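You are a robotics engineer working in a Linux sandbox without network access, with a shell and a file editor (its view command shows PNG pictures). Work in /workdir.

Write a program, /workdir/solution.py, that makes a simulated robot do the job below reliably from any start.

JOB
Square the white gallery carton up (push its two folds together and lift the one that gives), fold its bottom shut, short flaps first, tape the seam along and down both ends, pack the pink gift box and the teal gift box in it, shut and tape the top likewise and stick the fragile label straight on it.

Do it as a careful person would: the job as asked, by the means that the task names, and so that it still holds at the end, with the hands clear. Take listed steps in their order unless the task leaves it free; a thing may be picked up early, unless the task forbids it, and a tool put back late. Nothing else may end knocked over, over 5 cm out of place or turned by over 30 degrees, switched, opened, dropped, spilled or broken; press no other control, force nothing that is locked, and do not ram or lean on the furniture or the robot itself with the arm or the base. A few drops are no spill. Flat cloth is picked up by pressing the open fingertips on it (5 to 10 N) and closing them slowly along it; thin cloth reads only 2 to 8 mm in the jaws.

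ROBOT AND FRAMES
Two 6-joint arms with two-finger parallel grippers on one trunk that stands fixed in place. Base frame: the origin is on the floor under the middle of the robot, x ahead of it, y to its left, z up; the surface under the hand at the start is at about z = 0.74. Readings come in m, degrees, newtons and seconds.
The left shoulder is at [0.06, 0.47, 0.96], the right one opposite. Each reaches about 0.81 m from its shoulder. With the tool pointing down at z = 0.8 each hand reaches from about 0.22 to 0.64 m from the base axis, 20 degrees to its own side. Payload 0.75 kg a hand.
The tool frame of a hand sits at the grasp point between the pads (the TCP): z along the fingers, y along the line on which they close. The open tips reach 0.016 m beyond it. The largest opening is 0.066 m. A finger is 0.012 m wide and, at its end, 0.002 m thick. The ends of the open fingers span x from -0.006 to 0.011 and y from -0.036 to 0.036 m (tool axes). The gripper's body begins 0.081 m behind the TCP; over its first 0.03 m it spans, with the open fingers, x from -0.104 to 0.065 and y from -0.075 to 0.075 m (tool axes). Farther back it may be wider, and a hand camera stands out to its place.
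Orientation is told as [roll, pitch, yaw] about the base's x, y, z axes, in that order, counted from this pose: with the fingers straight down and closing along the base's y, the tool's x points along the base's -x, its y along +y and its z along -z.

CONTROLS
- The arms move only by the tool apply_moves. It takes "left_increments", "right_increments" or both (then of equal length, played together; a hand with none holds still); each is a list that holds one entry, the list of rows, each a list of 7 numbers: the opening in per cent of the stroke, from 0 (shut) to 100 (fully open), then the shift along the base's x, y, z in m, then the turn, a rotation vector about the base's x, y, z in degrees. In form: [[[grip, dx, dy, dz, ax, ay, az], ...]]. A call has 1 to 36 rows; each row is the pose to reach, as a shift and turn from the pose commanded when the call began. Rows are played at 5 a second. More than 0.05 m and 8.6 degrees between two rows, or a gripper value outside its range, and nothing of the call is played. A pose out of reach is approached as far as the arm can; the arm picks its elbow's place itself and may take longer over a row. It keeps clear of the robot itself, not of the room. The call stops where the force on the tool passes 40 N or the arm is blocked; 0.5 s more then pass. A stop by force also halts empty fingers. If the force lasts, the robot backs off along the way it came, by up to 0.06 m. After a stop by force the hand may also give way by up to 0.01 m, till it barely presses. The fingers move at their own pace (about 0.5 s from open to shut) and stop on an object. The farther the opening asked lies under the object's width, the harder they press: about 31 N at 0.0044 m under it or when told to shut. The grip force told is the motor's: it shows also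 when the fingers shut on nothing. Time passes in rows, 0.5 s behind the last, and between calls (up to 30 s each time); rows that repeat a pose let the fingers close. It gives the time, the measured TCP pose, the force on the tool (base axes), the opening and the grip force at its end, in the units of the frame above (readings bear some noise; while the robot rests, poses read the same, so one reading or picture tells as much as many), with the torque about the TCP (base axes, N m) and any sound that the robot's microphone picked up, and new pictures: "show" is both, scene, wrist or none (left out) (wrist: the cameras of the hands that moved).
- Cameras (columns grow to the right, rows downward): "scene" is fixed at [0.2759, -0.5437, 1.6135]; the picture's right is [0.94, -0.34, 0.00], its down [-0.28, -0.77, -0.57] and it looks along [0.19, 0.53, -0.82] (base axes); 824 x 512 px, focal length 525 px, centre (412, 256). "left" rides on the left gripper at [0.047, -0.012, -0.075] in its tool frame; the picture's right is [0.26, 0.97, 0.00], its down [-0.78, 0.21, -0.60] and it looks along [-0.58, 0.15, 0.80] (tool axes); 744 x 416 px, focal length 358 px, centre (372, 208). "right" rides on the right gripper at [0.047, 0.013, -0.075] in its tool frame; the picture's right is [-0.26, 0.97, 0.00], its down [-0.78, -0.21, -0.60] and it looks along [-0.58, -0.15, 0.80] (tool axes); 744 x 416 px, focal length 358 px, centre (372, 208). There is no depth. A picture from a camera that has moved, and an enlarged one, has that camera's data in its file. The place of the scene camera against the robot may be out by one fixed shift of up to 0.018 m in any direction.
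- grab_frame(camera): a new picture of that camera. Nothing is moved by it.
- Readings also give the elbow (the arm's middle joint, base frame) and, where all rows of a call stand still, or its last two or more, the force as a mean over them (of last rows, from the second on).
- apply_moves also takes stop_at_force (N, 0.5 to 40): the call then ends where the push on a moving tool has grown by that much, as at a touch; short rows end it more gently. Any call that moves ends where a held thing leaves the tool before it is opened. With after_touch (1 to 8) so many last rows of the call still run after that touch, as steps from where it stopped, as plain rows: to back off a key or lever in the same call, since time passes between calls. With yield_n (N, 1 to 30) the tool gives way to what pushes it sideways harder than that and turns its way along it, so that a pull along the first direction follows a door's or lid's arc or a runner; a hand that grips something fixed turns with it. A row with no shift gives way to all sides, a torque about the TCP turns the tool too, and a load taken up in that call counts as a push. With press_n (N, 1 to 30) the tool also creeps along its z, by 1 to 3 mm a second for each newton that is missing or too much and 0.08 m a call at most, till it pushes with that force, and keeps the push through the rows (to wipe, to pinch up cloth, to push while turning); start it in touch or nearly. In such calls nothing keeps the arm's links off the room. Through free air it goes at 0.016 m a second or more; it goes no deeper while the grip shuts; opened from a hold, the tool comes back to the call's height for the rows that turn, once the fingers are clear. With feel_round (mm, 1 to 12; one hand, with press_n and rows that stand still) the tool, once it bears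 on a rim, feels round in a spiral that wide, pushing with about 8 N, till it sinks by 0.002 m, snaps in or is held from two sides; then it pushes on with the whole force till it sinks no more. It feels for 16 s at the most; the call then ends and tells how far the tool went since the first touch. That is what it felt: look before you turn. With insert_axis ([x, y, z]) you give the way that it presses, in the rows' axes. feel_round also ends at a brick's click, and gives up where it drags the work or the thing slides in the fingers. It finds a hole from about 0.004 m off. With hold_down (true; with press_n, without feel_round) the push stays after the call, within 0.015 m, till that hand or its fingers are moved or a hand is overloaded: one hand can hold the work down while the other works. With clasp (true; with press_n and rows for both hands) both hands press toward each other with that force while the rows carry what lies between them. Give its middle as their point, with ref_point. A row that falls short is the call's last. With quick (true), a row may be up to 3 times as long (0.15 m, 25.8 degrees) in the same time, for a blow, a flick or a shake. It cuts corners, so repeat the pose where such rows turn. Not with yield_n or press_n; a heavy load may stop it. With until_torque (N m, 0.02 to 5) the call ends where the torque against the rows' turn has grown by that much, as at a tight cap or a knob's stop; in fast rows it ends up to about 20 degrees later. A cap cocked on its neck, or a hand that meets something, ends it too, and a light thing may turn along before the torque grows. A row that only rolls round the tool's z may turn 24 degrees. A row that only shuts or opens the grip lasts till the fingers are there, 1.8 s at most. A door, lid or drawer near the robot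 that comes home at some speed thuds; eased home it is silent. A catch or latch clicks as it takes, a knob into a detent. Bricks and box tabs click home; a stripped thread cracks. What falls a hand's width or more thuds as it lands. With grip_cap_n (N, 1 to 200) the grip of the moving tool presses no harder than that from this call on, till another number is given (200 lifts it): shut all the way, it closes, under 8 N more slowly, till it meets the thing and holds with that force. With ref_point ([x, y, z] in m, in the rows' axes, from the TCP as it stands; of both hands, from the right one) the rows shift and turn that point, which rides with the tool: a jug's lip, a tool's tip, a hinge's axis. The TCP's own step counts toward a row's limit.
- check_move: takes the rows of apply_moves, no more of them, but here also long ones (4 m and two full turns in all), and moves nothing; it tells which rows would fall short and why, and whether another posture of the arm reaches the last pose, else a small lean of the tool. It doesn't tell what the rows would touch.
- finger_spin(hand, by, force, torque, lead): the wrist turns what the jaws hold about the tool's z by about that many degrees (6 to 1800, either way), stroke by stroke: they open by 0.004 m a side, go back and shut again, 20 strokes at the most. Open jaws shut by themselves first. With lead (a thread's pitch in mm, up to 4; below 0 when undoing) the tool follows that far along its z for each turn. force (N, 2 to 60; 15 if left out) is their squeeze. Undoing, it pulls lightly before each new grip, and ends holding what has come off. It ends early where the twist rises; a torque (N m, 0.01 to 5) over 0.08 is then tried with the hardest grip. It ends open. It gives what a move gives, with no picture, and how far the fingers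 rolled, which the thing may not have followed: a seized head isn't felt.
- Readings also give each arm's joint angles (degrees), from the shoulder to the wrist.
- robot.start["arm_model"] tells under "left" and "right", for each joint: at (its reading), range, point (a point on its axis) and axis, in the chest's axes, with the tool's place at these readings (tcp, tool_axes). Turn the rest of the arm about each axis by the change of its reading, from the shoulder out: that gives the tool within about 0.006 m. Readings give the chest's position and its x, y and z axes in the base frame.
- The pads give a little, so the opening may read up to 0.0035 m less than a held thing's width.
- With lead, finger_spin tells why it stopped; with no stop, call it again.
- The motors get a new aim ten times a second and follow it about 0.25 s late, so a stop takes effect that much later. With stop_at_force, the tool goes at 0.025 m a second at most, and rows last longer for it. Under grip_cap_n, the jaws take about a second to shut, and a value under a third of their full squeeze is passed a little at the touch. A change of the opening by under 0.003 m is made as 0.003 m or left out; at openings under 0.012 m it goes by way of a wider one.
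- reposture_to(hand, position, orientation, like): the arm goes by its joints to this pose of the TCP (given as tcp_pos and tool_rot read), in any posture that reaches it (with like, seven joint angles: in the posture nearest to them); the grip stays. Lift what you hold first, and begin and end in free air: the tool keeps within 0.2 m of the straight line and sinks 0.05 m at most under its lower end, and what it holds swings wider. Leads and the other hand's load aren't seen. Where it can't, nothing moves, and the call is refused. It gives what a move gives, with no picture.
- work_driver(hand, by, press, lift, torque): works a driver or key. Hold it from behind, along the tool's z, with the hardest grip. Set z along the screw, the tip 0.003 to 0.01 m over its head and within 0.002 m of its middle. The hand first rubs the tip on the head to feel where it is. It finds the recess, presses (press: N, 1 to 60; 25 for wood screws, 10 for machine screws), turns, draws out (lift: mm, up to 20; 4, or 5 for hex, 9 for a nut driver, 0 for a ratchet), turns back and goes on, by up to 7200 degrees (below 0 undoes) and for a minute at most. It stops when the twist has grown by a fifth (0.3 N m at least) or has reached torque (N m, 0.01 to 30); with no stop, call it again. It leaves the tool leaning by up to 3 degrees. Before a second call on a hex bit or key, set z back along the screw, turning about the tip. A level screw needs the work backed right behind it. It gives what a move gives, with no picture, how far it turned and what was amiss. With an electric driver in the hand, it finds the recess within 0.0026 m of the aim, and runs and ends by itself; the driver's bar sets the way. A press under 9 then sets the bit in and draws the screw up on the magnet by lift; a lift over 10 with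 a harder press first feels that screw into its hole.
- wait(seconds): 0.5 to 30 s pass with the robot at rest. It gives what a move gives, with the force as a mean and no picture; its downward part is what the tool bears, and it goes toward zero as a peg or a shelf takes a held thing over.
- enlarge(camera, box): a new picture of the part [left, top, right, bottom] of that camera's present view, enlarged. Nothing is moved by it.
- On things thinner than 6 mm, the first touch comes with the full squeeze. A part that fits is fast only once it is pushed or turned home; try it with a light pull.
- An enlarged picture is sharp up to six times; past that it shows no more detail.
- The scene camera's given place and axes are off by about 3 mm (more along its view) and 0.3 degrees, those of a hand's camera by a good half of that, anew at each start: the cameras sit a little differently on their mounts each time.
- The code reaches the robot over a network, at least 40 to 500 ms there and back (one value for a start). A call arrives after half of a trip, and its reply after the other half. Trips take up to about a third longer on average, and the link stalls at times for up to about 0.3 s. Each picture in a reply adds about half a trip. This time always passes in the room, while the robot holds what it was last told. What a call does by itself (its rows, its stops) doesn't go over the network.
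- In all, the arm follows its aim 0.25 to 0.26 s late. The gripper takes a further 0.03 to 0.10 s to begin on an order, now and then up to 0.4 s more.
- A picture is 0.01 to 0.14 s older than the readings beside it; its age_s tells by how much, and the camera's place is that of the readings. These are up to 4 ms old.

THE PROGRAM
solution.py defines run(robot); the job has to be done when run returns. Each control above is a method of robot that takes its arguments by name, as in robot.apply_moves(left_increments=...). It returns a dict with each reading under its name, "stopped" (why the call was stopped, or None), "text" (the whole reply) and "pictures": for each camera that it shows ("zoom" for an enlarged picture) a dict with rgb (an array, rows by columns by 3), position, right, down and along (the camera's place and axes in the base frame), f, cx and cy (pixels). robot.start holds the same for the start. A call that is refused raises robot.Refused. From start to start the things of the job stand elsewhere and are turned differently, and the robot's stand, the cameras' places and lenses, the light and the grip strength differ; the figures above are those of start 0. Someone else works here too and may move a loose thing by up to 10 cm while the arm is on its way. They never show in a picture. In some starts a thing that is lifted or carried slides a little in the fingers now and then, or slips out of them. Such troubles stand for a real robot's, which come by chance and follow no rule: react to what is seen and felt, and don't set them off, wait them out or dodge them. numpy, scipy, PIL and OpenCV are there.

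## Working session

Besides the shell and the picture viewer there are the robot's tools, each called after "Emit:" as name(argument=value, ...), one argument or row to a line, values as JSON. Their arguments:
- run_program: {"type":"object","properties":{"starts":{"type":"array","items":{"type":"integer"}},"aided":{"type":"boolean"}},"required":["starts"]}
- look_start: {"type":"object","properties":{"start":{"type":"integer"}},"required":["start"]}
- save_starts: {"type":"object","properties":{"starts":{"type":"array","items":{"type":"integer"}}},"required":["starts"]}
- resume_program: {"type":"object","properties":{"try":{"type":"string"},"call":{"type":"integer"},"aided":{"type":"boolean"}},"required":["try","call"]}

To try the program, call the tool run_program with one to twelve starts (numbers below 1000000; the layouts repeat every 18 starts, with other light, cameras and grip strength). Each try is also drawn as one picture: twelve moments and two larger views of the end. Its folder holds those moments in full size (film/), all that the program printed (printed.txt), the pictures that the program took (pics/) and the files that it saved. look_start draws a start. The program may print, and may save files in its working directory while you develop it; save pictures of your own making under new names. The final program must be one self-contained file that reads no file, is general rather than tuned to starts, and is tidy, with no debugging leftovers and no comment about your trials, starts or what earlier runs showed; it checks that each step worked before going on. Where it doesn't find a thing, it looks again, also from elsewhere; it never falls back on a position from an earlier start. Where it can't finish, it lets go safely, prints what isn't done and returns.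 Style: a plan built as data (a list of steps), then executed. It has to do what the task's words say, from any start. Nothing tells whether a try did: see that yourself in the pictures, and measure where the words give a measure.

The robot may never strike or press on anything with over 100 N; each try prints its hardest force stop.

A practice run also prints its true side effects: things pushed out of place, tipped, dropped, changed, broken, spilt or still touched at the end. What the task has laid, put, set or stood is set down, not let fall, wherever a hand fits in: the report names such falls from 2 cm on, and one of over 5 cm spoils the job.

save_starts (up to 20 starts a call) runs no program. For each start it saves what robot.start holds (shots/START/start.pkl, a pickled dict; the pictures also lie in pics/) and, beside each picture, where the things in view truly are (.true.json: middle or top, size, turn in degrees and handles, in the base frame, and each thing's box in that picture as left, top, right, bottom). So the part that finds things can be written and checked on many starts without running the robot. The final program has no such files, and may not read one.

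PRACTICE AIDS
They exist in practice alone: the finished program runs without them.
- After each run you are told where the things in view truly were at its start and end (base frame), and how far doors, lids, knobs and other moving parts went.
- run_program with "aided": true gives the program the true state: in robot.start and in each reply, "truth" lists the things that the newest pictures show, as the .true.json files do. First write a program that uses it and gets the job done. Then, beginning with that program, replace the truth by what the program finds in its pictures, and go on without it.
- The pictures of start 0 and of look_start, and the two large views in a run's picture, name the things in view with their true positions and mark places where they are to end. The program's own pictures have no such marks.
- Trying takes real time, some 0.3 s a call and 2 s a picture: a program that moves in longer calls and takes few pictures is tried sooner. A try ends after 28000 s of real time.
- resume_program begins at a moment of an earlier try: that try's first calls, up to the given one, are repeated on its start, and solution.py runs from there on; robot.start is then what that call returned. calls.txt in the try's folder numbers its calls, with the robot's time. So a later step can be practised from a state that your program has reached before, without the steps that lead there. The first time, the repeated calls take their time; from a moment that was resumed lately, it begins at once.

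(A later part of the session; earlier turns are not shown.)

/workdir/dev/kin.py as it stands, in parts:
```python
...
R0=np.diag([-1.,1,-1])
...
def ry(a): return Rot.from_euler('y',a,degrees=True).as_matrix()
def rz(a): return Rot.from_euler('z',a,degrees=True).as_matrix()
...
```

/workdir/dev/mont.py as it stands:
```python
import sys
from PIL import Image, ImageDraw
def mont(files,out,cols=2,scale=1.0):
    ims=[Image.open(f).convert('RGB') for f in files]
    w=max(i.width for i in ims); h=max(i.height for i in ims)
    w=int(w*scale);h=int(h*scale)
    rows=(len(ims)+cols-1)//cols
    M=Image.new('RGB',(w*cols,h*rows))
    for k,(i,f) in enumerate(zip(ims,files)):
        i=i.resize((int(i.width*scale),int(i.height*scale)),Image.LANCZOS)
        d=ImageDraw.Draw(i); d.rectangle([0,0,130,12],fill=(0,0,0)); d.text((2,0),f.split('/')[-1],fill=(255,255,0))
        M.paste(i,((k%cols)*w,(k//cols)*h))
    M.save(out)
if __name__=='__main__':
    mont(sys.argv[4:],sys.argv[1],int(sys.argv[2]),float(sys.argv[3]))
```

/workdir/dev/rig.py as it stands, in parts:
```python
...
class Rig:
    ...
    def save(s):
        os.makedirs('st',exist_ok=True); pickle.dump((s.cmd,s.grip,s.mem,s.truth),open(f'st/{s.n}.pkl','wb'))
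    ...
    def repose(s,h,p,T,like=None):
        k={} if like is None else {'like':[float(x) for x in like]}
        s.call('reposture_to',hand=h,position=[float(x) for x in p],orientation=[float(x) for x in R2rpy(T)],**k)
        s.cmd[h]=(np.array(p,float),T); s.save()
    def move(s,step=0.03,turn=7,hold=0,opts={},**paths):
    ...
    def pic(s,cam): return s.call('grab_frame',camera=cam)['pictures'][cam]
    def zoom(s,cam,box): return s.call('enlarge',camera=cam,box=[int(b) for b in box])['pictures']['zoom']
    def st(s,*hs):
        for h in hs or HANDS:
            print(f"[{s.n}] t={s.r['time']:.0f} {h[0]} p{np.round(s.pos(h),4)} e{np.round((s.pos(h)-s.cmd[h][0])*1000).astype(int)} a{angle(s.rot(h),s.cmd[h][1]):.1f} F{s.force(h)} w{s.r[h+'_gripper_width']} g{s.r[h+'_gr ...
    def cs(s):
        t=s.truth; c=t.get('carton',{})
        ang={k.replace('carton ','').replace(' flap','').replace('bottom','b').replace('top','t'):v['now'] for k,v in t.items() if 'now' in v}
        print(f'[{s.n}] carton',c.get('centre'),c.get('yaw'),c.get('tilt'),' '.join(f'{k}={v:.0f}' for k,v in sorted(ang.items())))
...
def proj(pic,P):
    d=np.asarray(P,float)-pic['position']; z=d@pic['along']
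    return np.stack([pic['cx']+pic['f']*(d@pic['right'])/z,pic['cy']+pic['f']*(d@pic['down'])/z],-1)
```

Emit:
run_program(
  starts=[7],
  aided=true,
)

```text
start 7: the program ran to its end; ended at 49 s after 41 calls; force stops 6, the hardest at 62 N; side effects: none; picture: runs/004_start7/film.png
truly, at the start (base frame, m): white gallery carton middle [0.42, -0.02, 0.742], turned -90.0 degrees; pink gift box middle [0.302, 0.265, 0.757], turned -81.0 degrees; white gallery carton inside top [0.375, -0.02, 0.813], turned -90.0 degrees; teal gift box middle [0.408, 0.231, 0.757], turned -88.0 degrees; fragile label middle [0.542, 0.253, 0.815], turned -86.0 degrees; white gallery carton left bottom flap middle [0.338, 0.01, 0.748], turned to 0.0 degrees (shut 90.0, open 0.0); white gallery carton front bottom flap middle [0.334, -0.02, 0.742], turned to 0.0 degrees (shut 90.0, open 0.0); white gallery carton left wall middle [0.42, 0.01, 0.748], turned to 2.0 degrees (shut 90.0, open 0.0); white gallery carton back bottom flap middle [0.334, -0.16, 0.751], turned to 0.0 degrees (shut 90.0, open 0.0); white gallery carton back wall middle [0.42, -0.16, 0.751], turned to 178.0 degrees (shut 90.0, open 0.0); white gallery carton left top flap middle [0.502, 0.01, 0.748], turned to 0.0 degrees (shut 90.0, open 0.0); white gallery carton front top flap middle [0.506, -0.02, 0.742], turned to 0.0 degrees (shut 90.0, open 0.0); white gallery carton back top flap middle [0.506, -0.16, 0.751], turned to 0.0 degrees (shut 90.0, open 0.0); label feeder middle [0.568, 0.254, 0.777], turned -86.0 degrees
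truly, at the end (base frame, m): white gallery carton middle [0.42, -0.02, 0.742], turned -90.0 degrees; pink gift box middle [0.302, 0.265, 0.757], turned -81.0 degrees; white gallery carton inside top [0.375, -0.02, 0.813], turned -90.0 degrees; teal gift box middle [0.408, 0.231, 0.757], turned -88.0 degrees; fragile label middle [0.542, 0.253, 0.815], turned -86.0 degrees; white gallery carton right bottom flap middle [0.338, -0.19, 0.744], turned to -0.0 degrees (shut 90.0, open 0.0); white gallery carton back bottom flap middle [0.334, -0.16, 0.751], turned to 0.0 degrees (shut 90.0, open 0.0); red tape gun middle [0.45, -0.435, 0.769], turned 20.0 degrees; white gallery carton back wall middle [0.42, -0.16, 0.751], turned to 178.0 degrees (shut 90.0, open 0.0); white gallery carton back top flap middle [0.506, -0.16, 0.751], turned to 0.0 degrees (shut 90.0, open 0.0); white gallery carton front bottom flap middle [0.334, -0.02, 0.742], turned to 0.0 degrees (shut 90.0, open 0.0); white gallery carton left bottom flap middle [0.338, 0.01, 0.748], turned to 0.0 degrees (shut 90.0, open 0.0); white gallery carton left wall middle [0.42, 0.01, 0.748], turned to 2.0 degrees (shut 90.0, open 0.0); label feeder middle [0.568, 0.254, 0.777], turned -86.0 degrees; white gallery carton front top flap middle [0.506, -0.02, 0.742], turned to 0.0 degrees (shut 90.0, open 0.0); white gallery carton left top flap middle [0.502, 0.01, 0.748], turned to 0.0 degrees (shut 90.0, open 0.0)
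truly, parts that move: white gallery carton left bottom flap turns from 90 (shut) to 0 (open) degrees: 0 at the start, 0 to 0 on the way, 0 at the end; white gallery carton front bottom flap turns from 90 (shut) to 0 (open) degrees: 0 at the start, 0 to 0 on the way, 0 at the end; white gallery carton left wall turns from 90 (shut) to 0 (open) degrees: 2 at the start, 2 to 2 on the way, 2 at the end; white gallery carton back bottom flap turns from 90 (shut) to 0 (open) degrees: 0 at the start, 0 to 0 on the way, 0 at the end; white gallery carton back wall turns from 90 (shut) to 0 (open) degrees: 178 at the start, 178 to 178 on the way, 178 at the end; white gallery carton left top flap turns from 90 (shut) to 0 (open) degrees: 0 at the start, 0 to 0 on the way, 0 at the end; white gallery carton front top flap turns from 90 (shut) to 0 (open) degrees: 0 at the start, 0 to 0 on the way, 0 at the end; white gallery carton back top flap turns from 90 (shut) to 0 (open) degrees: 0 at the start, 0 to 0 on the way, 0 at the end
.0 g20.6
[25] t=32 r p[ 0.2926 -0.3347  0.7988] e[-7 -3 -7] a1.3 F[-1.7 -2.1 -7.3] w0.0 g20.5
right hand would fall short: row 2 (row 2: joint 2 at its end (1 is at the shoulder); short by 0.65 m and 0.0 degrees; no clear posture reaches the last pose from here)
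[27] t=33 r p[ 0.2966 -0.3323  0.801 ] e[-3 -2  1] a0.4 F[-7.4 -4.9  1.7] w0.0 g20.0
[28] t=34 r p[ 0.299  -0.3307  0.7841] e[-1 -1  4] a0.3 F[ 0.4 -0.9  4.9] w0.0 g20.8
[29] t=34 r p[ 0.2992 -0.3304  0.778 ] e[-1  0  3] a0.3 F[-0.4 -1.2  5.2] w0.0 g21.0
[30] t=35 r p[ 0.2997 -0.3302  0.7726] e[0 0 3] a0.3 F[ 1.7 -0.4  4.8] w0.0 g20.5
[31] t=36 r p[ 0.2996 -0.3303  0.768 ] e[0 0 3] a0.3 F[1.4 0.6 5.3] w0.0 g20.3
[32] t=37 r p[ 0.2999 -0.3301  0.7634] e[0 0 3] a0.3 F[1.1 0.9 4.7] w0.0 g20.6
[33] t=38 r p[ 0.2994 -0.3301  0.7583] e[-1  0  3] a0.3 F[1.1 0.3 4.4] w0.0 g20.5
[34] t=39 r p[ 0.2992 -0.3305  0.7557] e[-1 -1  6] a0.2 F[-5.  -3.  21.6] w0.0 g20.5
STOP 35 stopped in row 1 (right hand): the force on the tool passed its limit at 43 N (the readings are from after the stop); the commanded pose is now the measured one
[35] t=40 r p[ 0.2989 -0.3314  0.7561] e[0 0 0] a0.0 F[-0.5 -0.5  3. ] w0.0 g0.1
STOP 36 stopped in row 1 (right hand): the force on the tool passed its limit at 62 N (the readings are from after the stop); the commanded pose is now the measured one
[36] t=42 r p[ 0.299 -0.33   0.756] e[0 0 0] a0.0 F[-3.1 -0.8  4.2] w0.0 g0.0
STOP 37 stopped in row 1 (right hand): the force on the tool passed its limit at 56 N (the readings are from after the stop); the commanded pose is now the measured one
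[37] t=43 r p[ 0.2991 -0.33    0.756 ] e[0 0 0] a0.0 F[-0.1  0.7  5.3] w0.0 g0.0
STOP 38 stopped in row 1 (right hand): the force on the tool passed its limit at 52 N (the readings are from after the stop); the commanded pose is now the measured one
[38] t=44 r p[ 0.299 -0.33   0.756] e[0 0 0] a0.0 F[-3.7  0.4  5. ] w0.0 g0.1
STOP 39 stopped in row 2 (right hand): the force on the tool passed its limit at 54 N (the readings are from after the stop); the commanded pose is now the measured one
[39] t=46 r p[ 0.2989 -0.3301  0.756 ] e[0 0 0] a0.0 F[-3.8 -0.9  3.2] w0.0 g0.1
STOP 40 stopped in row 2 (right hand): the force on the tool passed its limit at 51 N (the readings are from after the stop); the commanded pose is now the measured one
[40] t=48 r p[ 0.299  -0.3301  0.756 ] e[0 0 0] a0.0 F[0.7 1.1 5.1] w0.0 g0.1
[41] t=49 r p[ 0.2943 -0.3338  0.7958] e[-6 -4 -4] a0.9 F[-1.7 -1.5 -7.6] w0.0 g0.0
```

```bash
cd /workdir; cat $(ls -d runs/* | tail -1)/printed.txt | grep -v "^left_\|^chest" | head -64
```

```text
[2] t=4 r p[ 0.3977 -0.3317  0.902 ] e[-2 -2  2] a1.4 F[10.9  5.4 -0.1] w0.0 g20.4
[3] t=6 r p[ 0.2994 -0.3335  0.8114] e[-1 -4 11] a0.7 F[ 5.2  2.7 -0.6] w0.0 g20.5
[4] t=7 r p[ 0.2988 -0.3339  0.8105] e[-6 -4 10] a0.7 F[-6.1 -3.2  2.4] w0.0 g20.1
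[5] t=8 r p[ 0.3053 -0.3331  0.811 ] e[-5 -3 11] a0.9 F[-8.5 -3.3 -0.1] w0.0 g20.3
[6] t=9 r p[ 0.3099 -0.333   0.8105] e[-5 -3 10] a0.9 F[-8.4 -3.1  0.5] w0.0 g20.7
[7] t=10 r p[ 0.3098 -0.3324  0.8104] e[ 0 -2 10] a0.9 F[ 2.1  0.3 -0.6] w0.0 g20.3
[8] t=11 r p[ 0.3025 -0.3328  0.8078] e[-3 -3  8] a0.7 F[ 7.6  2.8 -1.7] w0.0 g20.5
[9] t=12 r p[ 0.2971 -0.3335  0.8062] e[-3 -4  6] a0.8 F[ 9.   4.3 -4.4] w0.0 g20.4
[10] t=13 r p[ 0.2943 -0.3293  0.8063] e[-6 -4  6] a0.8 F[ 1.6  0.3 -3.7] w0.0 g20.0
[11] t=14 r p[ 0.2943 -0.3249  0.8071] e[-6 -5  7] a0.6 F[-4.2 -3.4 -3.1] w0.0 g19.8
[12] t=14 r p[ 0.2953 -0.3188  0.809 ] e[-5 -4  9] a0.7 F[-6.5 -4.8 -1.7] w0.0 g20.3
[13] t=15 r p[ 0.2965 -0.3206  0.8089] e[-4 -1  9] a0.8 F[ 1.6  1.6 -0.5] w0.0 g20.2
[14] t=16 r p[ 0.2977 -0.3251  0.8085] e[-2  0  8] a0.7 F[ 5.8  4.7 -1.3] w0.0 g20.2
[15] t=17 r p[ 0.2968 -0.3314  0.8068] e[-3 -1  7] a0.7 F[ 7.   5.5 -3.2] w0.0 g20.6
[16] t=18 r p[ 0.2961 -0.3322  0.8106] e[-4 -2  6] a0.7 F[ 4.1  4.  -6.5] w0.0 g20.4
[17] t=19 r p[ 0.2951 -0.3328  0.8146] e[-5 -3  5] a0.8 F[ 2.5  1.9 -7. ] w0.0 g20.7
[18] t=20 r p[ 0.2942 -0.3338  0.8185] e[-6 -4  3] a0.9 F[ 1.1  1.6 -6.8] w0.0 g20.3
[19] t=21 r p[ 0.2958 -0.3329  0.8186] e[-4 -3  9] a0.7 F[0.5 0.6 0.7] w0.0 g20.3
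[20] t=22 r p[ 0.299  -0.3313  0.8175] e[-1 -1 12] a1.2 F[-0.2  0.5  5.6] w0.0 g20.4
[21] t=23 r p[ 0.2996 -0.3309  0.8135] e[ 0 -1 13] a1.3 F[0.7 1.1 6.3] w0.0 g20.3
[22] t=25 r p[ 0.2992 -0.3313  0.813 ] e[-1 -1 13] a1.2 F[-0.9  0.7  4.9] w0.0 g20.2
STOP 23 stopped in row 17 (right hand): the force on the tool changed by as much as was asked; the commanded pose now lies on the row's line, as far along as the tool got
[23] t=30 r p[ 0.2993 -0.3314  0.7561] e[0 0 0] a0.0 F[-0.5  0.7 -0.2] w0.0 g20.2
time: 29.5
right_tcp_pos: [0.2993, -0.3314, 0.7561]
right_tool_rot: [1.2, -0.5, 0.0]
right_ft_force: [-0.5, 0.7, -0.2]
right_wrist_torque: [0.12, -0.3, 0.03]
right_gripper_width: 0.0
right_gripper_force: 20.2
right_joint angles: [29.5, 17.6, 0.0, 137.7, 2.0, 23.8, 27.6]
right_elbow: [0.188, -0.3969, 1.228]
right joints allow a turn about the tool's z of: [140.0, -200.0]
stopped in row 17 (right hand): the force on the tool changed by as much as was asked; the commanded pose now lies on the row's line, as far along as the tool got
[24] t=30 r p[ 0.2993 -0.3314  0.7561] e[0 0 0] a0.0 F[4.8 2.3 0.2] w0.0 g20.6
[25] t=32 r p[ 0.2926 -0.3347  0.7988] e[-7 -3 -7] a1.3 F[-1.7 -2.1 -7.3] w0.0 g20.5
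right hand would fall short: row 2 (row 2: joint 2 at its end (1 is at the shoulder); short by 0.65 m and 0.0 degrees; no clear posture reaches the last pose from here)
[27] t=33 r p[ 0.2966 -0.3323  0.801 ] e[-3 -2  1] a0.4 F[-7.4 -4.9  1.7] w0.0 g20.0
[28] t=34 r p[ 0.299  -0.3307  0.7841] e[-1 -1  4] a0.3 F[ 0.4 -0.9  4.9] w0.0 g20.8
[29] t=34 r p[ 0.2992 -0.3304  0.778 ] e[-1  0  3] a0.3 F[-0.4 -1.2  5.2] w0.0 g21.0
[30] t=35 r p[ 0.2997 -0.3302  0.7726] e[0 0 3] a0.3 F[ 1.7 -0.4  4.8] w0.0 g20.5
[31] t=36 r p[ 0.2996 -0.3303  0.768 ] e[0 0 3] a0.3 F[1.4 0.6 5.3] w0.0 g20.3
[32] t=37 r p[ 0.2999 -0.3301  0.7634] e[0 0 3] a0.3 F[1.1 0.9 4.7] w0.0 g20.6
[33] t=38 r p[ 0.2994 -0.3301  0.7583] e[-1  0  3] a0.3 F[1.1 0.3 4.4] w0.0 g20.5
[34] t=39 r p[ 0.2992 -0.3305  0.7557] e[-1 -1  6] a0.2 F[-5.  -3.  21.6] w0.0 g20.5
STOP 35 stopped in row 1 (right hand): the force on the tool passed its limit at 43 N (the readings are from after the stop); the commanded pose is now the measured one
[35] t=40 r p[ 0.2989 -0.3314  0.7561] e[0 0 0] a0.0 F[-0.5 -0.5  3. ] w0.0 g0.1
STOP 36 stopped in row 1 (right hand): the force on the tool passed its limit at 62 N (the readings are from after the stop); the commanded pose is now the measured one
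[36] t=42 r p[ 0.299 -0.33   0.756] e[0 0 0] a0.0 F[-3.1 -0.8  4.2] w0.0 g0.0
STOP 37 stopped in row 1 (right hand): the force on the tool passed its limit at 56 N (the readings are from after the stop); the commanded pose is now the measured one
[37] t=43 r p[ 0.2991 -0.33    0.756 ] e[0 0 0] a0.0 F[-0.1  0.7  5.3] w0.0 g0.0
STOP 38 stopped in row 1 (right hand): the force on the tool passed its limit at 52 N (the readings are from after the stop); the commanded pose is now the measured one
[38] t=44 r p[ 0.299 -0.33   0.756] e[0 0 0] a0.0 F[-3.7  0.4  5. ] w0.0 g0.1
STOP 39 stopped in row 2 (right hand): the force on the tool passed its limit at 54 N (the readings are from after the stop); the commanded pose is now the measured one
[39] t=46 r p[ 0.2989 -0.3301  0.756 ] e[0 0 0] a0.0 F[-3.8 -0.9  3.2] w0.0 g0.1
STOP 40 stopped in row 2 (right hand): the force on the tool passed its limit at 51 N (the readings are from after the stop); the commanded pose is now the measured one
[40] t=48 r p[ 0.299  -0.3301  0.756 ] e[0 0 0] a0.0 F[0.7 1.1 5.1] w0.0 g0.1
[41] t=49 r p[ 0.2943 -0.3338  0.7958] e[-6 -4 -4] a0.9 F[-1.7 -1.5 -7.6] w0.0 g0.0
```

```bash
cd /workdir
cat > dev/ov.py <<'E'
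import sys; sys.path.insert(0,'/workdir/dev')
exec(open('/workdir/dev/kin.py').read()); exec(open('/workdir/dev/rig.py').read())
import cv2
from PIL import Image
def things(s):
    seen={}
    for c in ('scene','left','right'):
        for t in json.load(open(f'/workdir/shots/{s}/pics/000_{c}.true.json'))['things']: seen[t['name']]=t
    return seen
if __name__=='__main__':
  ims=[]
  for s in (0,3,4,7,9,13):
    d=pickle.load(open(f'/workdir/shots/{s}/start.pkl','rb')); T=things(s)
    c=np.array(T['white gallery carton']['centre'])
    pts=[c+[dx,dy,0.009] for dx in (-.121,-.05,.05,.121) for dy in (0.1,-0.04,-0.24)]
    p=d['pictures']['right']; im=p['rgb'].copy()
    for u in proj(p,pts): cv2.circle(im,tuple(int(round(x)) for x in u),3,(255,0,0),-1)
    ims.append(im)
  Image.fromarray(np.vstack([np.hstack(ims[i:i+2]) for i in (0,2,4)])).save('/workdir/pics/m.png')
E
python3 dev/ov.py
```

```text
(no output)
```

View /workdir/pics/m.png

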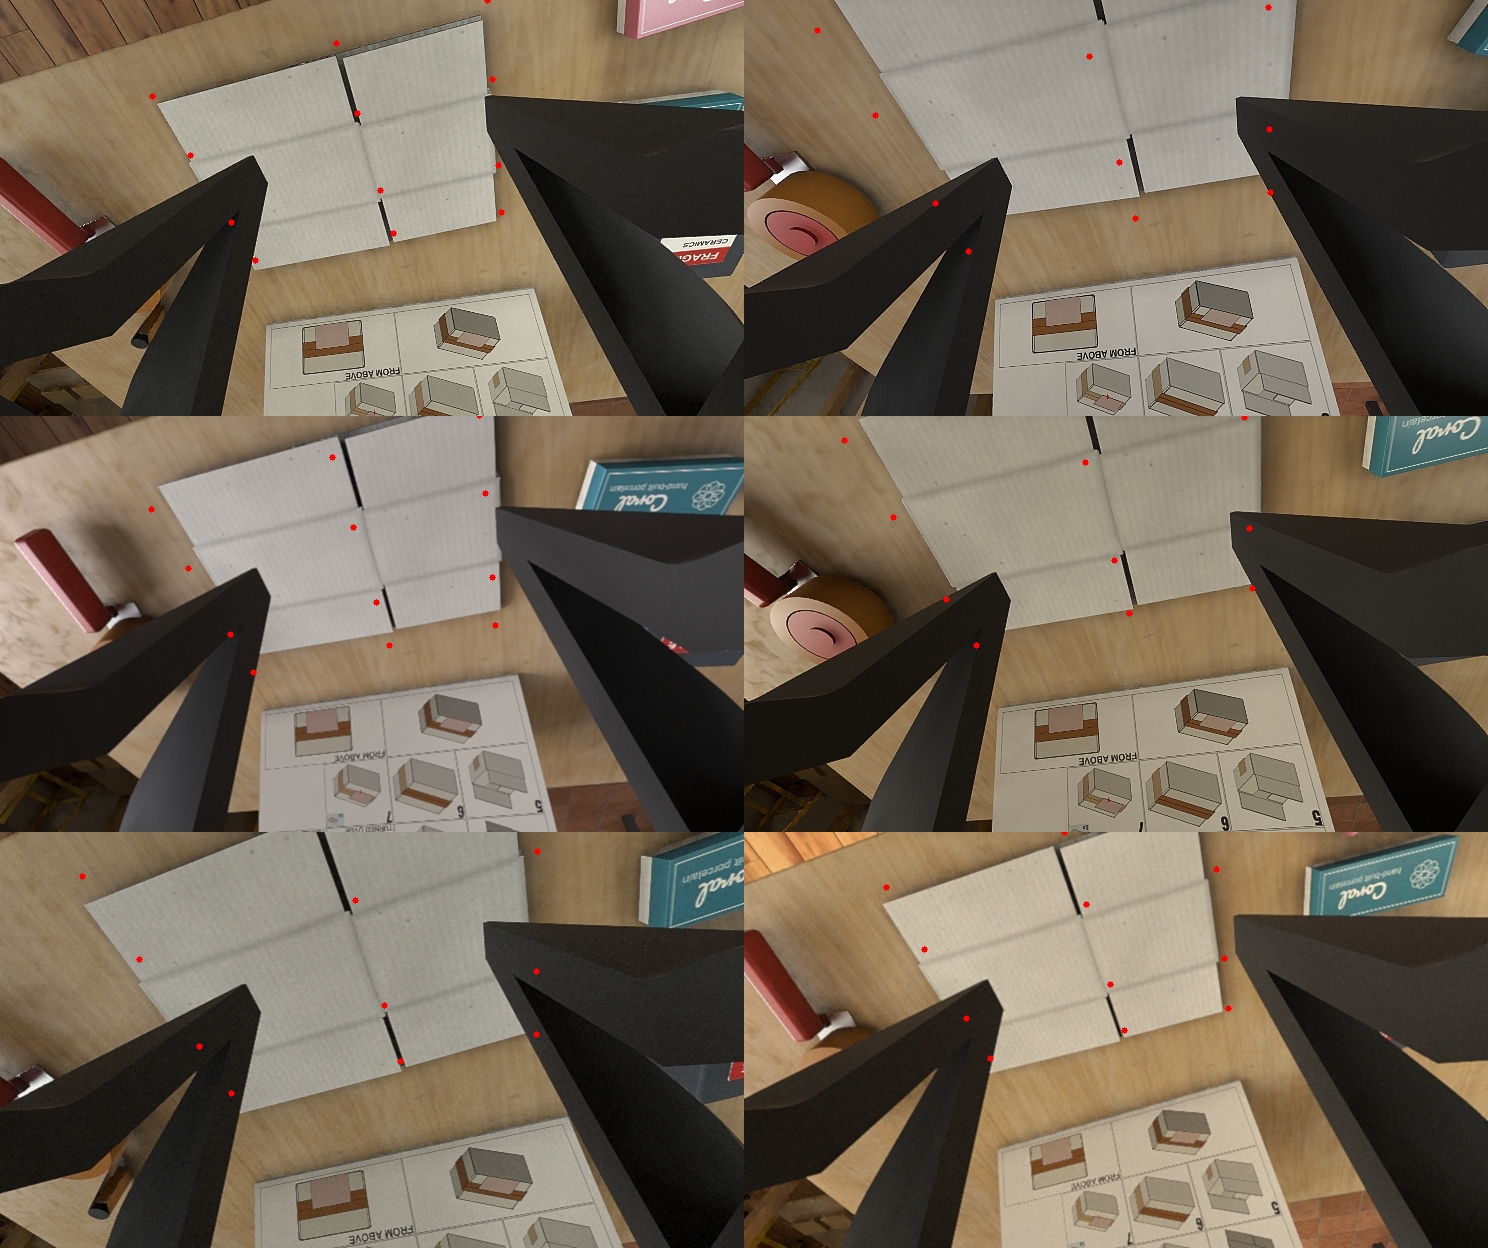

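```bash
cd /workdir; cat >> dev/rig.py <<'E'
_log=[]
def print(*a):
    with open('log.txt','a') as f: f.write(' '.join(str(x) for x in a)+'\n')
def hand(yaw,pitch=0,roll=0):
    "pitch>0 lifts the fingers toward the yaw direction; roll about the tool"
    return rz(yaw)@ry(-pitch)@R0@rz(roll)
def tip(p,T,d=0.016): return np.asarray(p,float)-d*T[:,2]
E
cat > dev/e3.py <<'E'
def run(robot):
    g=Rig(robot)
    cx,cy,_=g.truth['carton']['centre']
    TL=hand(-90,20); TR=hand(90,40)
    g.repose('left',tip([cx,cy+0.13,0.86],TL),TL)
    g.repose('right',tip([cx,cy-0.27,0.86],TR),TR)
    g.move(left=[(tip([cx,cy+0.125,0.76],TL),TL,100)],right=[(tip([cx,cy-0.265,0.765],TR),TR,100)]); g.st()
    g.move(left=[(tip([cx,cy+0.125,0.73],TL),)],step=0.003,opts=dict(stop_at_force=6)); g.st('left')
    g.move(right=[(tip([cx,cy-0.265,0.73],TR),)],step=0.003,opts=dict(stop_at_force=6)); g.st('right')
    g.pic('scene'); g.cs()
    L=g.cmd['left'][0]+[0,0,0.001]; R=g.cmd['right'][0]+[0,0,0.001]
    g.move(left=[(L+[0,-0.02,0],)],right=[(R+[0,0.015,0],)],step=0.005); g.st(); g.cs()
    g.zoom('scene',[330,120,630,340])
    for i in range(8):
        r=g.move(right=[(g.cmd['right'][0]+[0,0.005,0],)],step=0.005); g.st(); g.cs()
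        if r['stopped']: break
    g.zoom('scene',[330,120,630,340]); g.cs()
    g.pic('right'); g.pic('left')
E
cat > dev/mk <<'E'
#!/bin/bash
# mk file [try call]
cd /workdir; cat dev/kin.py dev/rig.py $1 > solution.py
if [ -n "$2" ]; then echo "$2 $3" > dev/resume.txt; else rm -f dev/resume.txt; fi
E
cat > dev/last <<'E'
#!/bin/bash
ls -d /workdir/runs/* | tail -1
E
chmod +x dev/mk dev/last; dev/mk dev/e3.py
```

```text
(no output)
```

Emit:
run_program(
  starts=[7],
  aided=true,
)

```text
start 7: the program ran to its end; ended at 20 s after 19 calls; force stops 0; side effects: none; picture: runs/005_start7/film.png
truly, at the start (base frame, m): white gallery carton middle [0.42, -0.02, 0.742], turned -90.0 degrees; pink gift box middle [0.302, 0.265, 0.757], turned -81.0 degrees; white gallery carton inside top [0.375, -0.02, 0.813], turned -90.0 degrees; teal gift box middle [0.408, 0.231, 0.757], turned -88.0 degrees; fragile label middle [0.542, 0.253, 0.815], turned -86.0 degrees; white gallery carton left bottom flap middle [0.338, 0.01, 0.748], turned to 0.0 degrees (shut 90.0, open 0.0); white gallery carton front bottom flap middle [0.334, -0.02, 0.742], turned to 0.0 degrees (shut 90.0, open 0.0); white gallery carton left wall middle [0.42, 0.01, 0.748], turned to 2.0 degrees (shut 90.0, open 0.0); white gallery carton back bottom flap middle [0.334, -0.16, 0.751], turned to 0.0 degrees (shut 90.0, open 0.0); white gallery carton back wall middle [0.42, -0.16, 0.751], turned to 178.0 degrees (shut 90.0, open 0.0); white gallery carton left top flap middle [0.502, 0.01, 0.748], turned to 0.0 degrees (shut 90.0, open 0.0); white gallery carton front top flap middle [0.506, -0.02, 0.742], turned to 0.0 degrees (shut 90.0, open 0.0); white gallery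 carton back top flap middle [0.506, -0.16, 0.751], turned to 0.0 degrees (shut 90.0, open 0.0); label feeder middle [0.568, 0.254, 0.777], turned -86.0 degrees
truly, at the end (base frame, m): white gallery carton middle [0.42, -0.02, 0.742], turned -90.0 degrees; pink gift box middle [0.302, 0.265, 0.757], turned -81.0 degrees; white gallery carton inside top [0.375, -0.02, 0.813], turned -90.0 degrees; teal gift box middle [0.408, 0.231, 0.757], turned -88.0 degrees; fragile label middle [0.542, 0.253, 0.815], turned -86.0 degrees; white gallery carton right wall middle [0.42, -0.19, 0.744], turned to 2.0 degrees (shut 90.0, open 0.0); white gallery carton back wall middle [0.42, -0.16, 0.751], turned to 178.0 degrees (shut 90.0, open 0.0); white gallery carton left wall middle [0.42, 0.01, 0.748], turned to 2.0 degrees (shut 90.0, open 0.0); white gallery carton right top flap middle [0.502, -0.19, 0.744], turned to -0.0 degrees (shut 90.0, open 0.0); white gallery carton back bottom flap middle [0.334, -0.16, 0.751], turned to 0.0 degrees (shut 90.0, open 0.0); white gallery carton left top flap middle [0.502, 0.01, 0.748], turned to 0.0 degrees (shut 90.0, open 0.0); white gallery carton left bottom flap middle [0.338, 0.01, 0.748], turned to 0.0 degrees (shut 90.0, open 0.0); white gallery carton back top flap middle [0.506, -0.16, 0.751], turned to 0.0 degrees (shut 90.0, open 0.0); white gallery carton front top flap middle [0.506, -0.02, 0.742], turned to 0.0 degrees (shut 90.0, open 0.0); white gallery carton front bottom flap middle [0.334, -0.02, 0.742], turned to 0.0 degrees (shut 90.0, open 0.0); red tape gun middle [0.45, -0.435, 0.769], turned 20.0 degrees
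truly, parts that move: white gallery carton left bottom flap turns from 90 (shut) to 0 (open) degrees: 0 at the start, 0 to 0 on the way, 0 at the end; white gallery carton front bottom flap turns from 90 (shut) to 0 (open) degrees: 0 at the start, 0 to 0 on the way, 0 at the end; white gallery carton left wall turns from 90 (shut) to 0 (open) degrees: 2 at the start, 2 to 2 on the way, 2 at the end; white gallery carton back bottom flap turns from 90 (shut) to 0 (open) degrees: 0 at the start, 0 to 0 on the way, 0 at the end; white gallery carton back wall turns from 90 (shut) to 0 (open) degrees: 178 at the start, 178 to 178 on the way, 178 at the end; white gallery carton left top flap turns from 90 (shut) to 0 (open) degrees: 0 at the start, 0 to 0 on the way, 0 at the end; white gallery carton front top flap turns from 90 (shut) to 0 (open) degrees: 0 at the start, 0 to 0 on the way, 0 at the end; white gallery carton back top flap turns from 90 (shut) to 0 (open) degrees: 0 at the start, 0 to 0 on the way, 0 at the end
```

```bash
cd /workdir; R=$(dev/last); cat $R/log.txt; python3 dev/mont.py pics/m.png 2 0.9 $(ls $R/pics/*.png | tail -4)
```

```text
[3] t=6 l p[0.4194 0.1132 0.7727] e[-1  3 -2] a0.8 F[-0.4 -0.6  3.2] w0.066 g0.2
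[3] t=6 r p[ 0.4167 -0.2958  0.7762] e[-3 -1 -1] a0.6 F[-2.2  0.1  4. ] w0.066 g0.1
STOP 4 stopped in row 6 (left hand): the force on the tool changed by as much as was asked; the commanded pose now lies on the row's line, as far along as the tool got
[4] t=8 l p[0.4201 0.1131 0.7633] e[0 0 0] a0.0 F[-0.4  1.5  4.3] w0.065 g0.1
STOP 5 stopped in row 3 (right hand): the force on the tool changed by as much as was asked; the commanded pose now lies on the row's line, as far along as the tool got
[5] t=10 r p[ 0.4161 -0.2955  0.7733] e[0 0 0] a0.0 F[-1.6 -0.1 -2.3] w0.066 g0.1
[6] carton [0.42, -0.02, 0.742] -90.0 0 back b=0 back t=0 back wall=178 front b=0 front t=0 left b=0 left t=0 left wall=2
[7] t=12 l p[0.4212 0.0943 0.7698] e[1 1 6] a0.6 F[-9.1  9.   1.8] w0.066 g0.0
[7] t=12 r p[ 0.4124 -0.2827  0.7736] e[-4 -2 -1] a0.6 F[-4.2 -1.4  0.2] w0.066 g0.0
[7] carton [0.42, -0.02, 0.742] -90.0 0 back b=0 back t=0 back wall=178 front b=0 front t=0 left b=0 left t=0 left wall=2
[9] t=13 l p[0.4213 0.094  0.7697] e[1 1 5] a0.6 F[-8.   7.5  2.6] w0.066 g0.1
[9] t=13 r p[ 0.4139 -0.2781  0.7747] e[-2 -3  0] a0.3 F[-6.2 -2.9  1.3] w0.066 g0.1
[9] carton [0.42, -0.02, 0.742] -90.0 0 back b=0 back t=0 back wall=178 front b=0 front t=0 left b=0 left t=0 left wall=2
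[10] t=14 l p[0.4213 0.0938 0.7697] e[1 1 5] a0.6 F[-7.   6.9  2.9] w0.066 g0.0
[10] t=14 r p[ 0.4147 -0.2731  0.7755] e[-1 -3  1] a0.2 F[-7.2 -3.4  2.2] w0.066 g0.1
[10] carton [0.42, -0.02, 0.742] -90.0 0 back b=0 back t=0 back wall=178 front b=0 front t=0 left b=0 left t=0 left wall=2
[11] t=15 l p[0.4212 0.0936 0.7696] e[1 1 5] a0.6 F[-6.6  6.2  2.9] w0.066 g0.1
[11] t=15 r p[ 0.4146 -0.2684  0.7759] e[-2 -3  2] a0.3 F[-6.9 -3.   0.9] w0.066 g0.0
[11] carton [0.42, -0.02, 0.742] -90.0 0 back b=0 back t=0 back wall=178 front b=0 front t=0 left b=0 left t=0 left wall=2
[12] t=15 l p[0.4212 0.0934 0.7696] e[1 0 5] a0.6 F[-7.2  5.6  2.3] w0.066 g0.1
[12] t=15 r p[ 0.4154 -0.2628  0.7767] e[-1 -2  2] a0.2 F[-7.  -1.7  3.1] w0.066 g0.1
[12] carton [0.42, -0.02, 0.742] -90.0 0 back b=0 back t=0 back wall=178 front b=0 front t=0 left b=0 left t=0 left wall=2
[13] t=16 l p[0.4213 0.0933 0.7696] e[1 0 5] a0.6 F[-6.   5.1  3.2] w0.066 g0.0
[13] t=16 r p[ 0.4146 -0.2577  0.7768] e[-2 -2  3] a0.2 F[-6.6 -2.7  2.2] w0.066 g0.1
[13] carton [0.42, -0.02, 0.742] -90.0 0 back b=0 back t=0 back wall=178 front b=0 front t=0 left b=0 left t=0 left wall=2
[14] t=17 l p[0.4213 0.0932 0.7696] e[1 0 5] a0.6 F[-6.1  5.4  1.7] w0.066 g0.0
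[14] t=17 r p[ 0.414  -0.2538  0.7771] e[-2 -3  3] a0.2 F[-6.4 -2.3  2.7] w0.066 g0.1
[14] carton [0.42, -0.02, 0.742] -90.0 0 back b=0 back t=0 back wall=178 front b=0 front t=0 left b=0 left t=0 left wall=2
[15] t=18 l p[0.4213 0.0931 0.7695] e[1 0 5] a0.6 F[-5.   5.1  2.5] w0.066 g0.1
[15] t=18 r p[ 0.4146 -0.2486  0.778 ] e[-2 -3  4] a0.3 F[-7.5 -2.8  3.1] w0.066 g0.0
[15] carton [0.42, -0.02, 0.742] -90.0 0 back b=0 back t=0 back wall=178 front b=0 front t=0 left b=0 left t=0 left wall=2
[16] t=19 l p[0.4213 0.0932 0.7696] e[1 0 5] a0.6 F[-4.   5.5  2.6] w0.066 g0.0
[16] t=19 r p[ 0.415  -0.2436  0.7787] e[-1 -3  4] a0.3 F[-8.4 -3.1  5.3] w0.066 g0.1
[16] carton [0.42, -0.02, 0.742] -90.0 0 back b=0 back t=0 back wall=178 front b=0 front t=0 left b=0 left t=0 left wall=2
[17] carton [0.42, -0.02, 0.742] -90.0 0 back b=0 back t=0 back wall=178 front b=0 front t=0 left b=0 left t=0 left wall=2
```

View /workdir/pics/m.png

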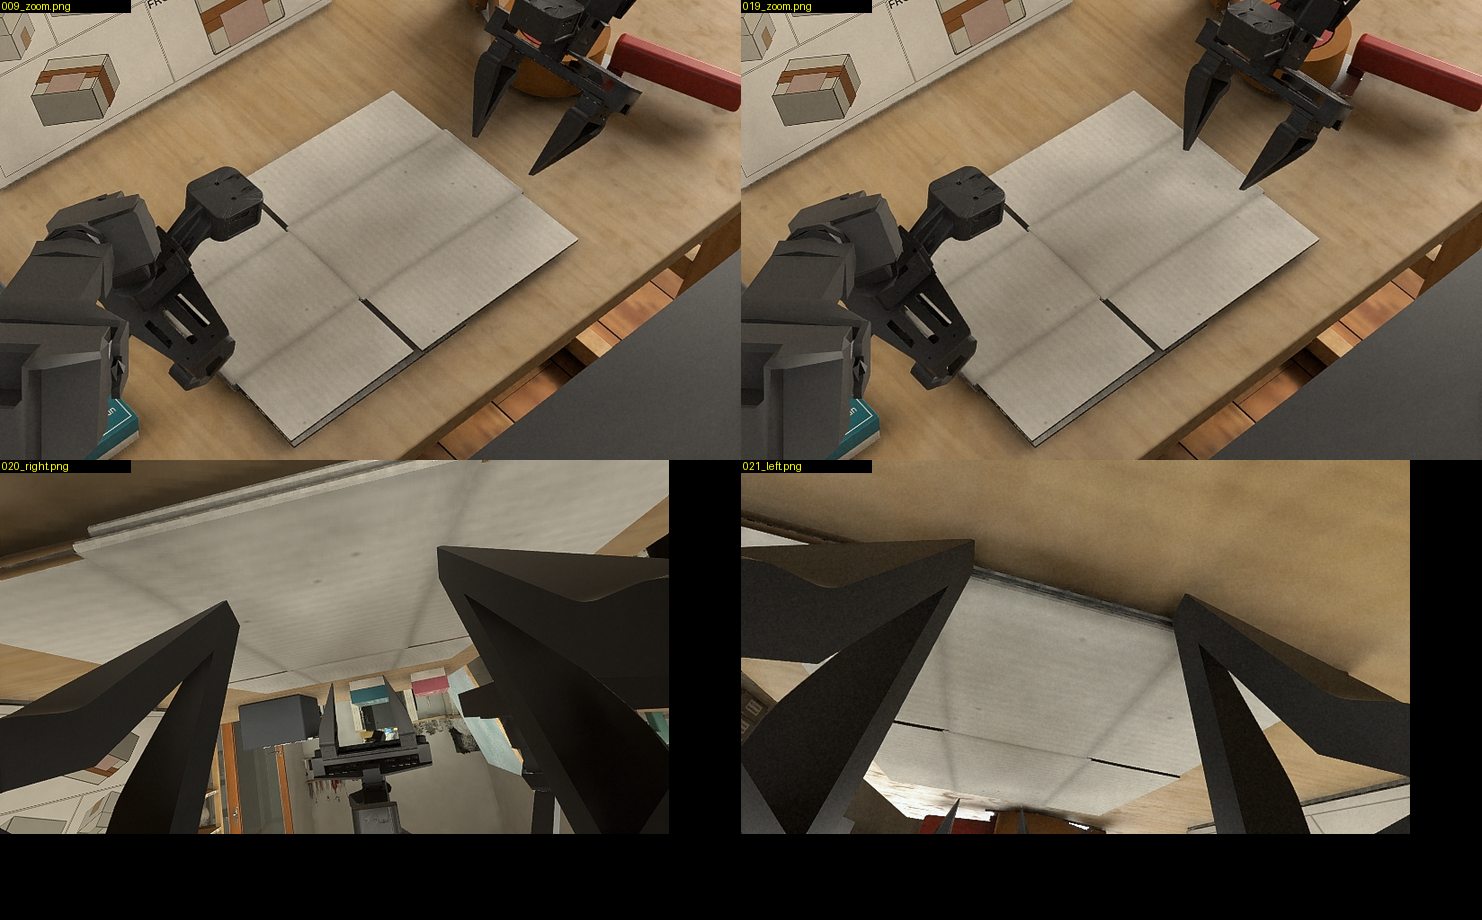

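```bash
cd /workdir
cat > dev/e3.py <<'E'
def run(robot):
    g=Rig(robot)
    cx,cy,_=g.truth['carton']['centre']
    TL=hand(-90,20); TR=hand(90,40)
    g.repose('left',tip([cx,cy+0.13,0.86],TL),TL)
    g.repose('right',tip([cx,cy-0.27,0.86],TR),TR)
    g.move(left=[(tip([cx,cy+0.125,0.76],TL),TL,100)],right=[(tip([cx,cy-0.265,0.765],TR),TR,100)]); g.st()
    g.move(left=[(tip([cx,cy+0.125,0.72],TL),)],step=0.003,opts=dict(stop_at_force=14)); g.st('left')
    g.move(right=[(tip([cx,cy-0.265,0.72],TR),)],step=0.003,opts=dict(stop_at_force=14)); g.st('right')
    g.pic('scene'); g.cs()
    L=g.cmd['left'][0]+[0,0,-0.002]; R=g.cmd['right'][0]+[0,0,-0.002]
    g.move(left=[(L+[0,-0.02,0],)],right=[(R+[0,0.015,0],)],step=0.005); g.st(); g.cs()
    g.pic('right')
    for i in range(8):
        r=g.move(right=[(g.cmd['right'][0]+[0,0.005,0],)],step=0.005); g.st(); g.cs()
        if r['stopped']: break
    g.zoom('scene',[330,120,630,340]); g.cs()
    g.pic('right'); g.pic('left')
E
dev/mk dev/e3.py
```

```text
(no output)
```

Emit:
run_program(
  starts=[7],
  aided=true,
)

```text
start 7: the program ran to its end; ended at 22 s after 19 calls; force stops 0; side effects: pk carton right is still touched; pk carton back is still touched; pk carton left is still touched; pk carton left top is still touched; picture: runs/006_start7/film.png
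truly, at the start (base frame, m): white gallery carton middle [0.42, -0.02, 0.742], turned -90.0 degrees; pink gift box middle [0.302, 0.265, 0.757], turned -81.0 degrees; white gallery carton inside top [0.375, -0.02, 0.813], turned -90.0 degrees; teal gift box middle [0.408, 0.231, 0.757], turned -88.0 degrees; fragile label middle [0.542, 0.253, 0.815], turned -86.0 degrees; white gallery carton left bottom flap middle [0.338, 0.01, 0.748], turned to 0.0 degrees (shut 90.0, open 0.0); white gallery carton front bottom flap middle [0.334, -0.02, 0.742], turned to 0.0 degrees (shut 90.0, open 0.0); white gallery carton left wall middle [0.42, 0.01, 0.748], turned to 2.0 degrees (shut 90.0, open 0.0); white gallery carton back bottom flap middle [0.334, -0.16, 0.751], turned to 0.0 degrees (shut 90.0, open 0.0); white gallery carton back wall middle [0.42, -0.16, 0.751], turned to 178.0 degrees (shut 90.0, open 0.0); white gallery carton left top flap middle [0.502, 0.01, 0.748], turned to 0.0 degrees (shut 90.0, open 0.0); white gallery carton front top flap middle [0.506, -0.02, 0.742], turned to 0.0 degrees (shut 90.0, open 0.0); white gallery carton back top flap middle [0.506, -0.16, 0.751], turned to 0.0 degrees (shut 90.0, open 0.0); label feeder middle [0.568, 0.254, 0.777], turned -86.0 degrees
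truly, at the end (base frame, m): white gallery carton middle [0.413, -0.002, 0.742], turned -88.0 degrees; pink gift box middle [0.302, 0.265, 0.757], turned -81.0 degrees; white gallery carton inside top [0.369, -0.003, 0.813], turned -88.0 degrees; teal gift box middle [0.408, 0.231, 0.757], turned -88.0 degrees; fragile label middle [0.542, 0.253, 0.815], turned -86.0 degrees; white gallery carton left wall middle [0.413, 0.028, 0.748], turned to 2.0 degrees (shut 90.0, open 0.0); white gallery carton right wall middle [0.418, -0.172, 0.744], turned to 2.0 degrees (shut 90.0, open 0.0); white gallery carton left top flap middle [0.495, 0.03, 0.748], turned to 0.0 degrees (shut 90.0, open 0.0); white gallery carton back wall middle [0.417, -0.142, 0.751], turned to 178.0 degrees (shut 90.0, open 0.0); white gallery carton right bottom flap middle [0.335, -0.174, 0.744], turned to -0.0 degrees (shut 90.0, open 0.0); white gallery carton right top flap middle [0.5, -0.17, 0.744], turned to -0.0 degrees (shut 90.0, open 0.0); white gallery carton left bottom flap middle [0.33, 0.026, 0.748], turned to 0.0 degrees (shut 90.0, open 0.0); white gallery carton front top flap middle [0.5, 0.0, 0.742], turned to 0.0 degrees (shut 90.0, open 0.0); white gallery carton back bottom flap middle [0.331, -0.144, 0.751], turned to 0.0 degrees (shut 90.0, open 0.0); white gallery carton back top flap middle [0.503, -0.14, 0.751], turned to 0.0 degrees (shut 90.0, open 0.0); white gallery carton front bottom flap middle [0.327, -0.004, 0.742], turned to 0.0 degrees (shut 90.0, open 0.0)
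truly, parts that move: white gallery carton left bottom flap turns from 90 (shut) to 0 (open) degrees: 0 at the start, 0 to 0 on the way, 0 at the end; white gallery carton front bottom flap turns from 90 (shut) to 0 (open) degrees: 0 at the start, 0 to 0 on the way, 0 at the end; white gallery carton left wall turns from 90 (shut) to 0 (open) degrees: 2 at the start, 2 to 2 on the way, 2 at the end; white gallery carton back bottom flap turns from 90 (shut) to 0 (open) degrees: 0 at the start, 0 to 0 on the way, 0 at the end; white gallery carton back wall turns from 90 (shut) to 0 (open) degrees: 178 at the start, 178 to 178 on the way, 178 at the end; white gallery carton left top flap turns from 90 (shut) to 0 (open) degrees: 0 at the start, 0 to 0 on the way, 0 at the end; white gallery carton front top flap turns from 90 (shut) to 0 (open) degrees: 0 at the start, 0 to 0 on the way, 0 at the end; white gallery carton back top flap turns from 90 (shut) to 0 (open) degrees: 0 at the start, 0 to 0 on the way, 0 at the end
```

```bash
cd /workdir; R=$(dev/last); cat $R/log.txt; python3 dev/mont.py pics/m.png 2 0.8 $(ls $R/pics/*.png | tail -4)
```

```text
[3] t=6 l p[0.4194 0.1132 0.7725] e[-1  3 -3] a0.6 F[ 0.2 -1.1  3.2] w0.066 g0.2
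[3] t=6 r p[ 0.4166 -0.2957  0.7755] e[-3  0 -2] a0.8 F[-2.7 -0.1  4. ] w0.066 g0.1
STOP 4 stopped in row 7 (left hand): the force on the tool changed by as much as was asked; the commanded pose now lies on the row's line, as far along as the tool got
[4] t=9 l p[0.4202 0.1132 0.7632] e[0 0 0] a0.0 F[-0.9  1.7  5.5] w0.0648 g0.1
STOP 5 stopped in row 10 (right hand): the force on the tool changed by as much as was asked; the commanded pose now lies on the row's line, as far along as the tool got
[5] t=11 r p[ 0.415  -0.2954  0.7576] e[0 0 0] a0.0 F[-3.7 -1.8  4. ] w0.0655 g0.3
[6] carton [0.42, -0.02, 0.742] -90.0 0 back b=0 back t=0 back wall=178 front b=0 front t=0 left b=0 left t=0 left wall=2
[7] t=13 l p[0.4207 0.0945 0.7663] e[1 1 5] a0.6 F[-7.8  8.   3.2] w0.066 g0.0
[7] t=13 r p[ 0.4157 -0.2819  0.759 ] e[ 1 -2  3] a0.2 F[-7.3 -2.9  5.6] w0.066 g0.1
[7] carton [0.42, -0.02, 0.742] -90.0 0 back b=0 back t=0 back wall=178 front b=0 front t=0 left b=0 left t=0 left wall=2
[9] t=14 l p[0.4214 0.0938 0.7666] e[1 1 5] a0.6 F[-9.4  8.2  3. ] w0.066 g0.1
[9] t=14 r p[ 0.4161 -0.2778  0.7588] e[ 1 -2  3] a0.2 F[-8.5 -2.2  5.5] w0.066 g0.0
[9] carton [0.42, -0.02, 0.742] -90.0 0 back b=0 back t=0 back wall=178 front b=0 front t=0 left b=0 left t=0 left wall=2 right b=-0 right t=-0 right wall=2
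[10] t=15 l p[0.4214 0.0936 0.7666] e[1 0 5] a0.6 F[-8.1  6.1  2.8] w0.066 g0.1
[10] t=15 r p[ 0.4164 -0.2731  0.7584] e[ 1 -3  3] a0.2 F[-8.  -3.6  5.5] w0.066 g0.0
[10] carton [0.414, -0.016, 0.742] -87.0 0 back b=0 back t=0 back wall=178 front b=0 front t=0 left b=0 left t=0 left wall=2 right b=-0 right t=-0 right wall=2
[11] t=16 l p[0.4215 0.0935 0.7667] e[1 0 6] a0.6 F[-8.2  6.8  1.6] w0.066 g0.0
[11] t=16 r p[ 0.4165 -0.268   0.7589] e[ 2 -3  3] a0.3 F[-8.5 -3.9  4.4] w0.066 g0.0
[11] carton [0.413, -0.012, 0.742] -86.0 0 back b=0 back t=0 back wall=178 front b=0 front t=0 left b=0 left t=0 left wall=2 right b=-0 right t=-0 right wall=2
[12] t=17 l p[0.4219 0.0942 0.7663] e[2 1 5] a0.6 F[-5.7  6.8  2.5] w0.066 g0.0
[12] t=17 r p[ 0.4177 -0.2655  0.7582] e[ 3 -5  3] a0.8 F[-8.1 -6.6  6. ] w0.066 g0.1
[12] carton [0.411, -0.009, 0.742] -88.0 0 back b=0 back t=0 back wall=178 front b=0 front t=0 left b=0 left t=0 left wall=2 right b=-0 right t=-0 right wall=2
[13] t=18 l p[0.4227 0.0953 0.766 ] e[3 2 5] a0.5 F[-6.6  8.5  3.5] w0.066 g0.0
[13] t=18 r p[ 0.4187 -0.2636  0.7582] e[ 4 -8  3] a1.2 F[-7.3 -8.6  6.7] w0.066 g0.1
[13] carton [0.411, -0.007, 0.742] -88.0 0 back b=0 back t=0 back wall=178 front b=0 front t=0 left b=0 left t=0 left wall=2 right b=-0 right t=-0 right wall=2
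[14] t=19 l p[0.4233 0.0966 0.7658] e[3 3 5] a0.7 F[-5.1  9.   4.8] w0.066 g0.0
[14] t=19 r p[ 0.42   -0.2613  0.7583] e[  5 -11   3] a1.8 F[ -7.8 -12.    7.6] w0.066 g0.1
[14] carton [0.411, -0.006, 0.742] -89.0 0 back b=0 back t=0 back wall=178 front b=0 front t=0 left b=0 left t=0 left wall=2 right b=-0 right t=-0 right wall=2
[15] t=20 l p[0.4247 0.0985 0.7656] e[5 5 4] a0.8 F[-3.4 10.1  4.2] w0.066 g0.1
[15] t=20 r p[ 0.4216 -0.259   0.7588] e[  7 -14   3] a2.1 F[ -8.2 -14.    8.3] w0.066 g0.0
[15] carton [0.412, -0.004, 0.742] -89.0 0 back b=0 back t=0 back wall=178 front b=0 front t=0 left b=0 left t=0 left wall=2 right b=-0 right t=-0 right wall=2
[16] t=21 l p[0.4254 0.1    0.7653] e[5 7 4] a0.7 F[-4.4 10.9  5.4] w0.066 g0.1
[16] t=21 r p[ 0.4228 -0.2575  0.7587] e[  8 -17   3] a2.4 F[ -6.  -18.4   9.9] w0.0658 g0.0
[16] carton [0.413, -0.002, 0.742] -89.0 0 back b=0 back t=0 back wall=178 front b=0 front t=0 left b=0 left t=0 left wall=2 right b=-0 right t=-0 right wall=2
[17] carton [0.413, -0.002, 0.742] -88.0 0 back b=0 back t=0 back wall=178 front b=0 front t=0 left b=0 left t=0 left wall=2 right b=-0 right t=-0 right wall=2
```

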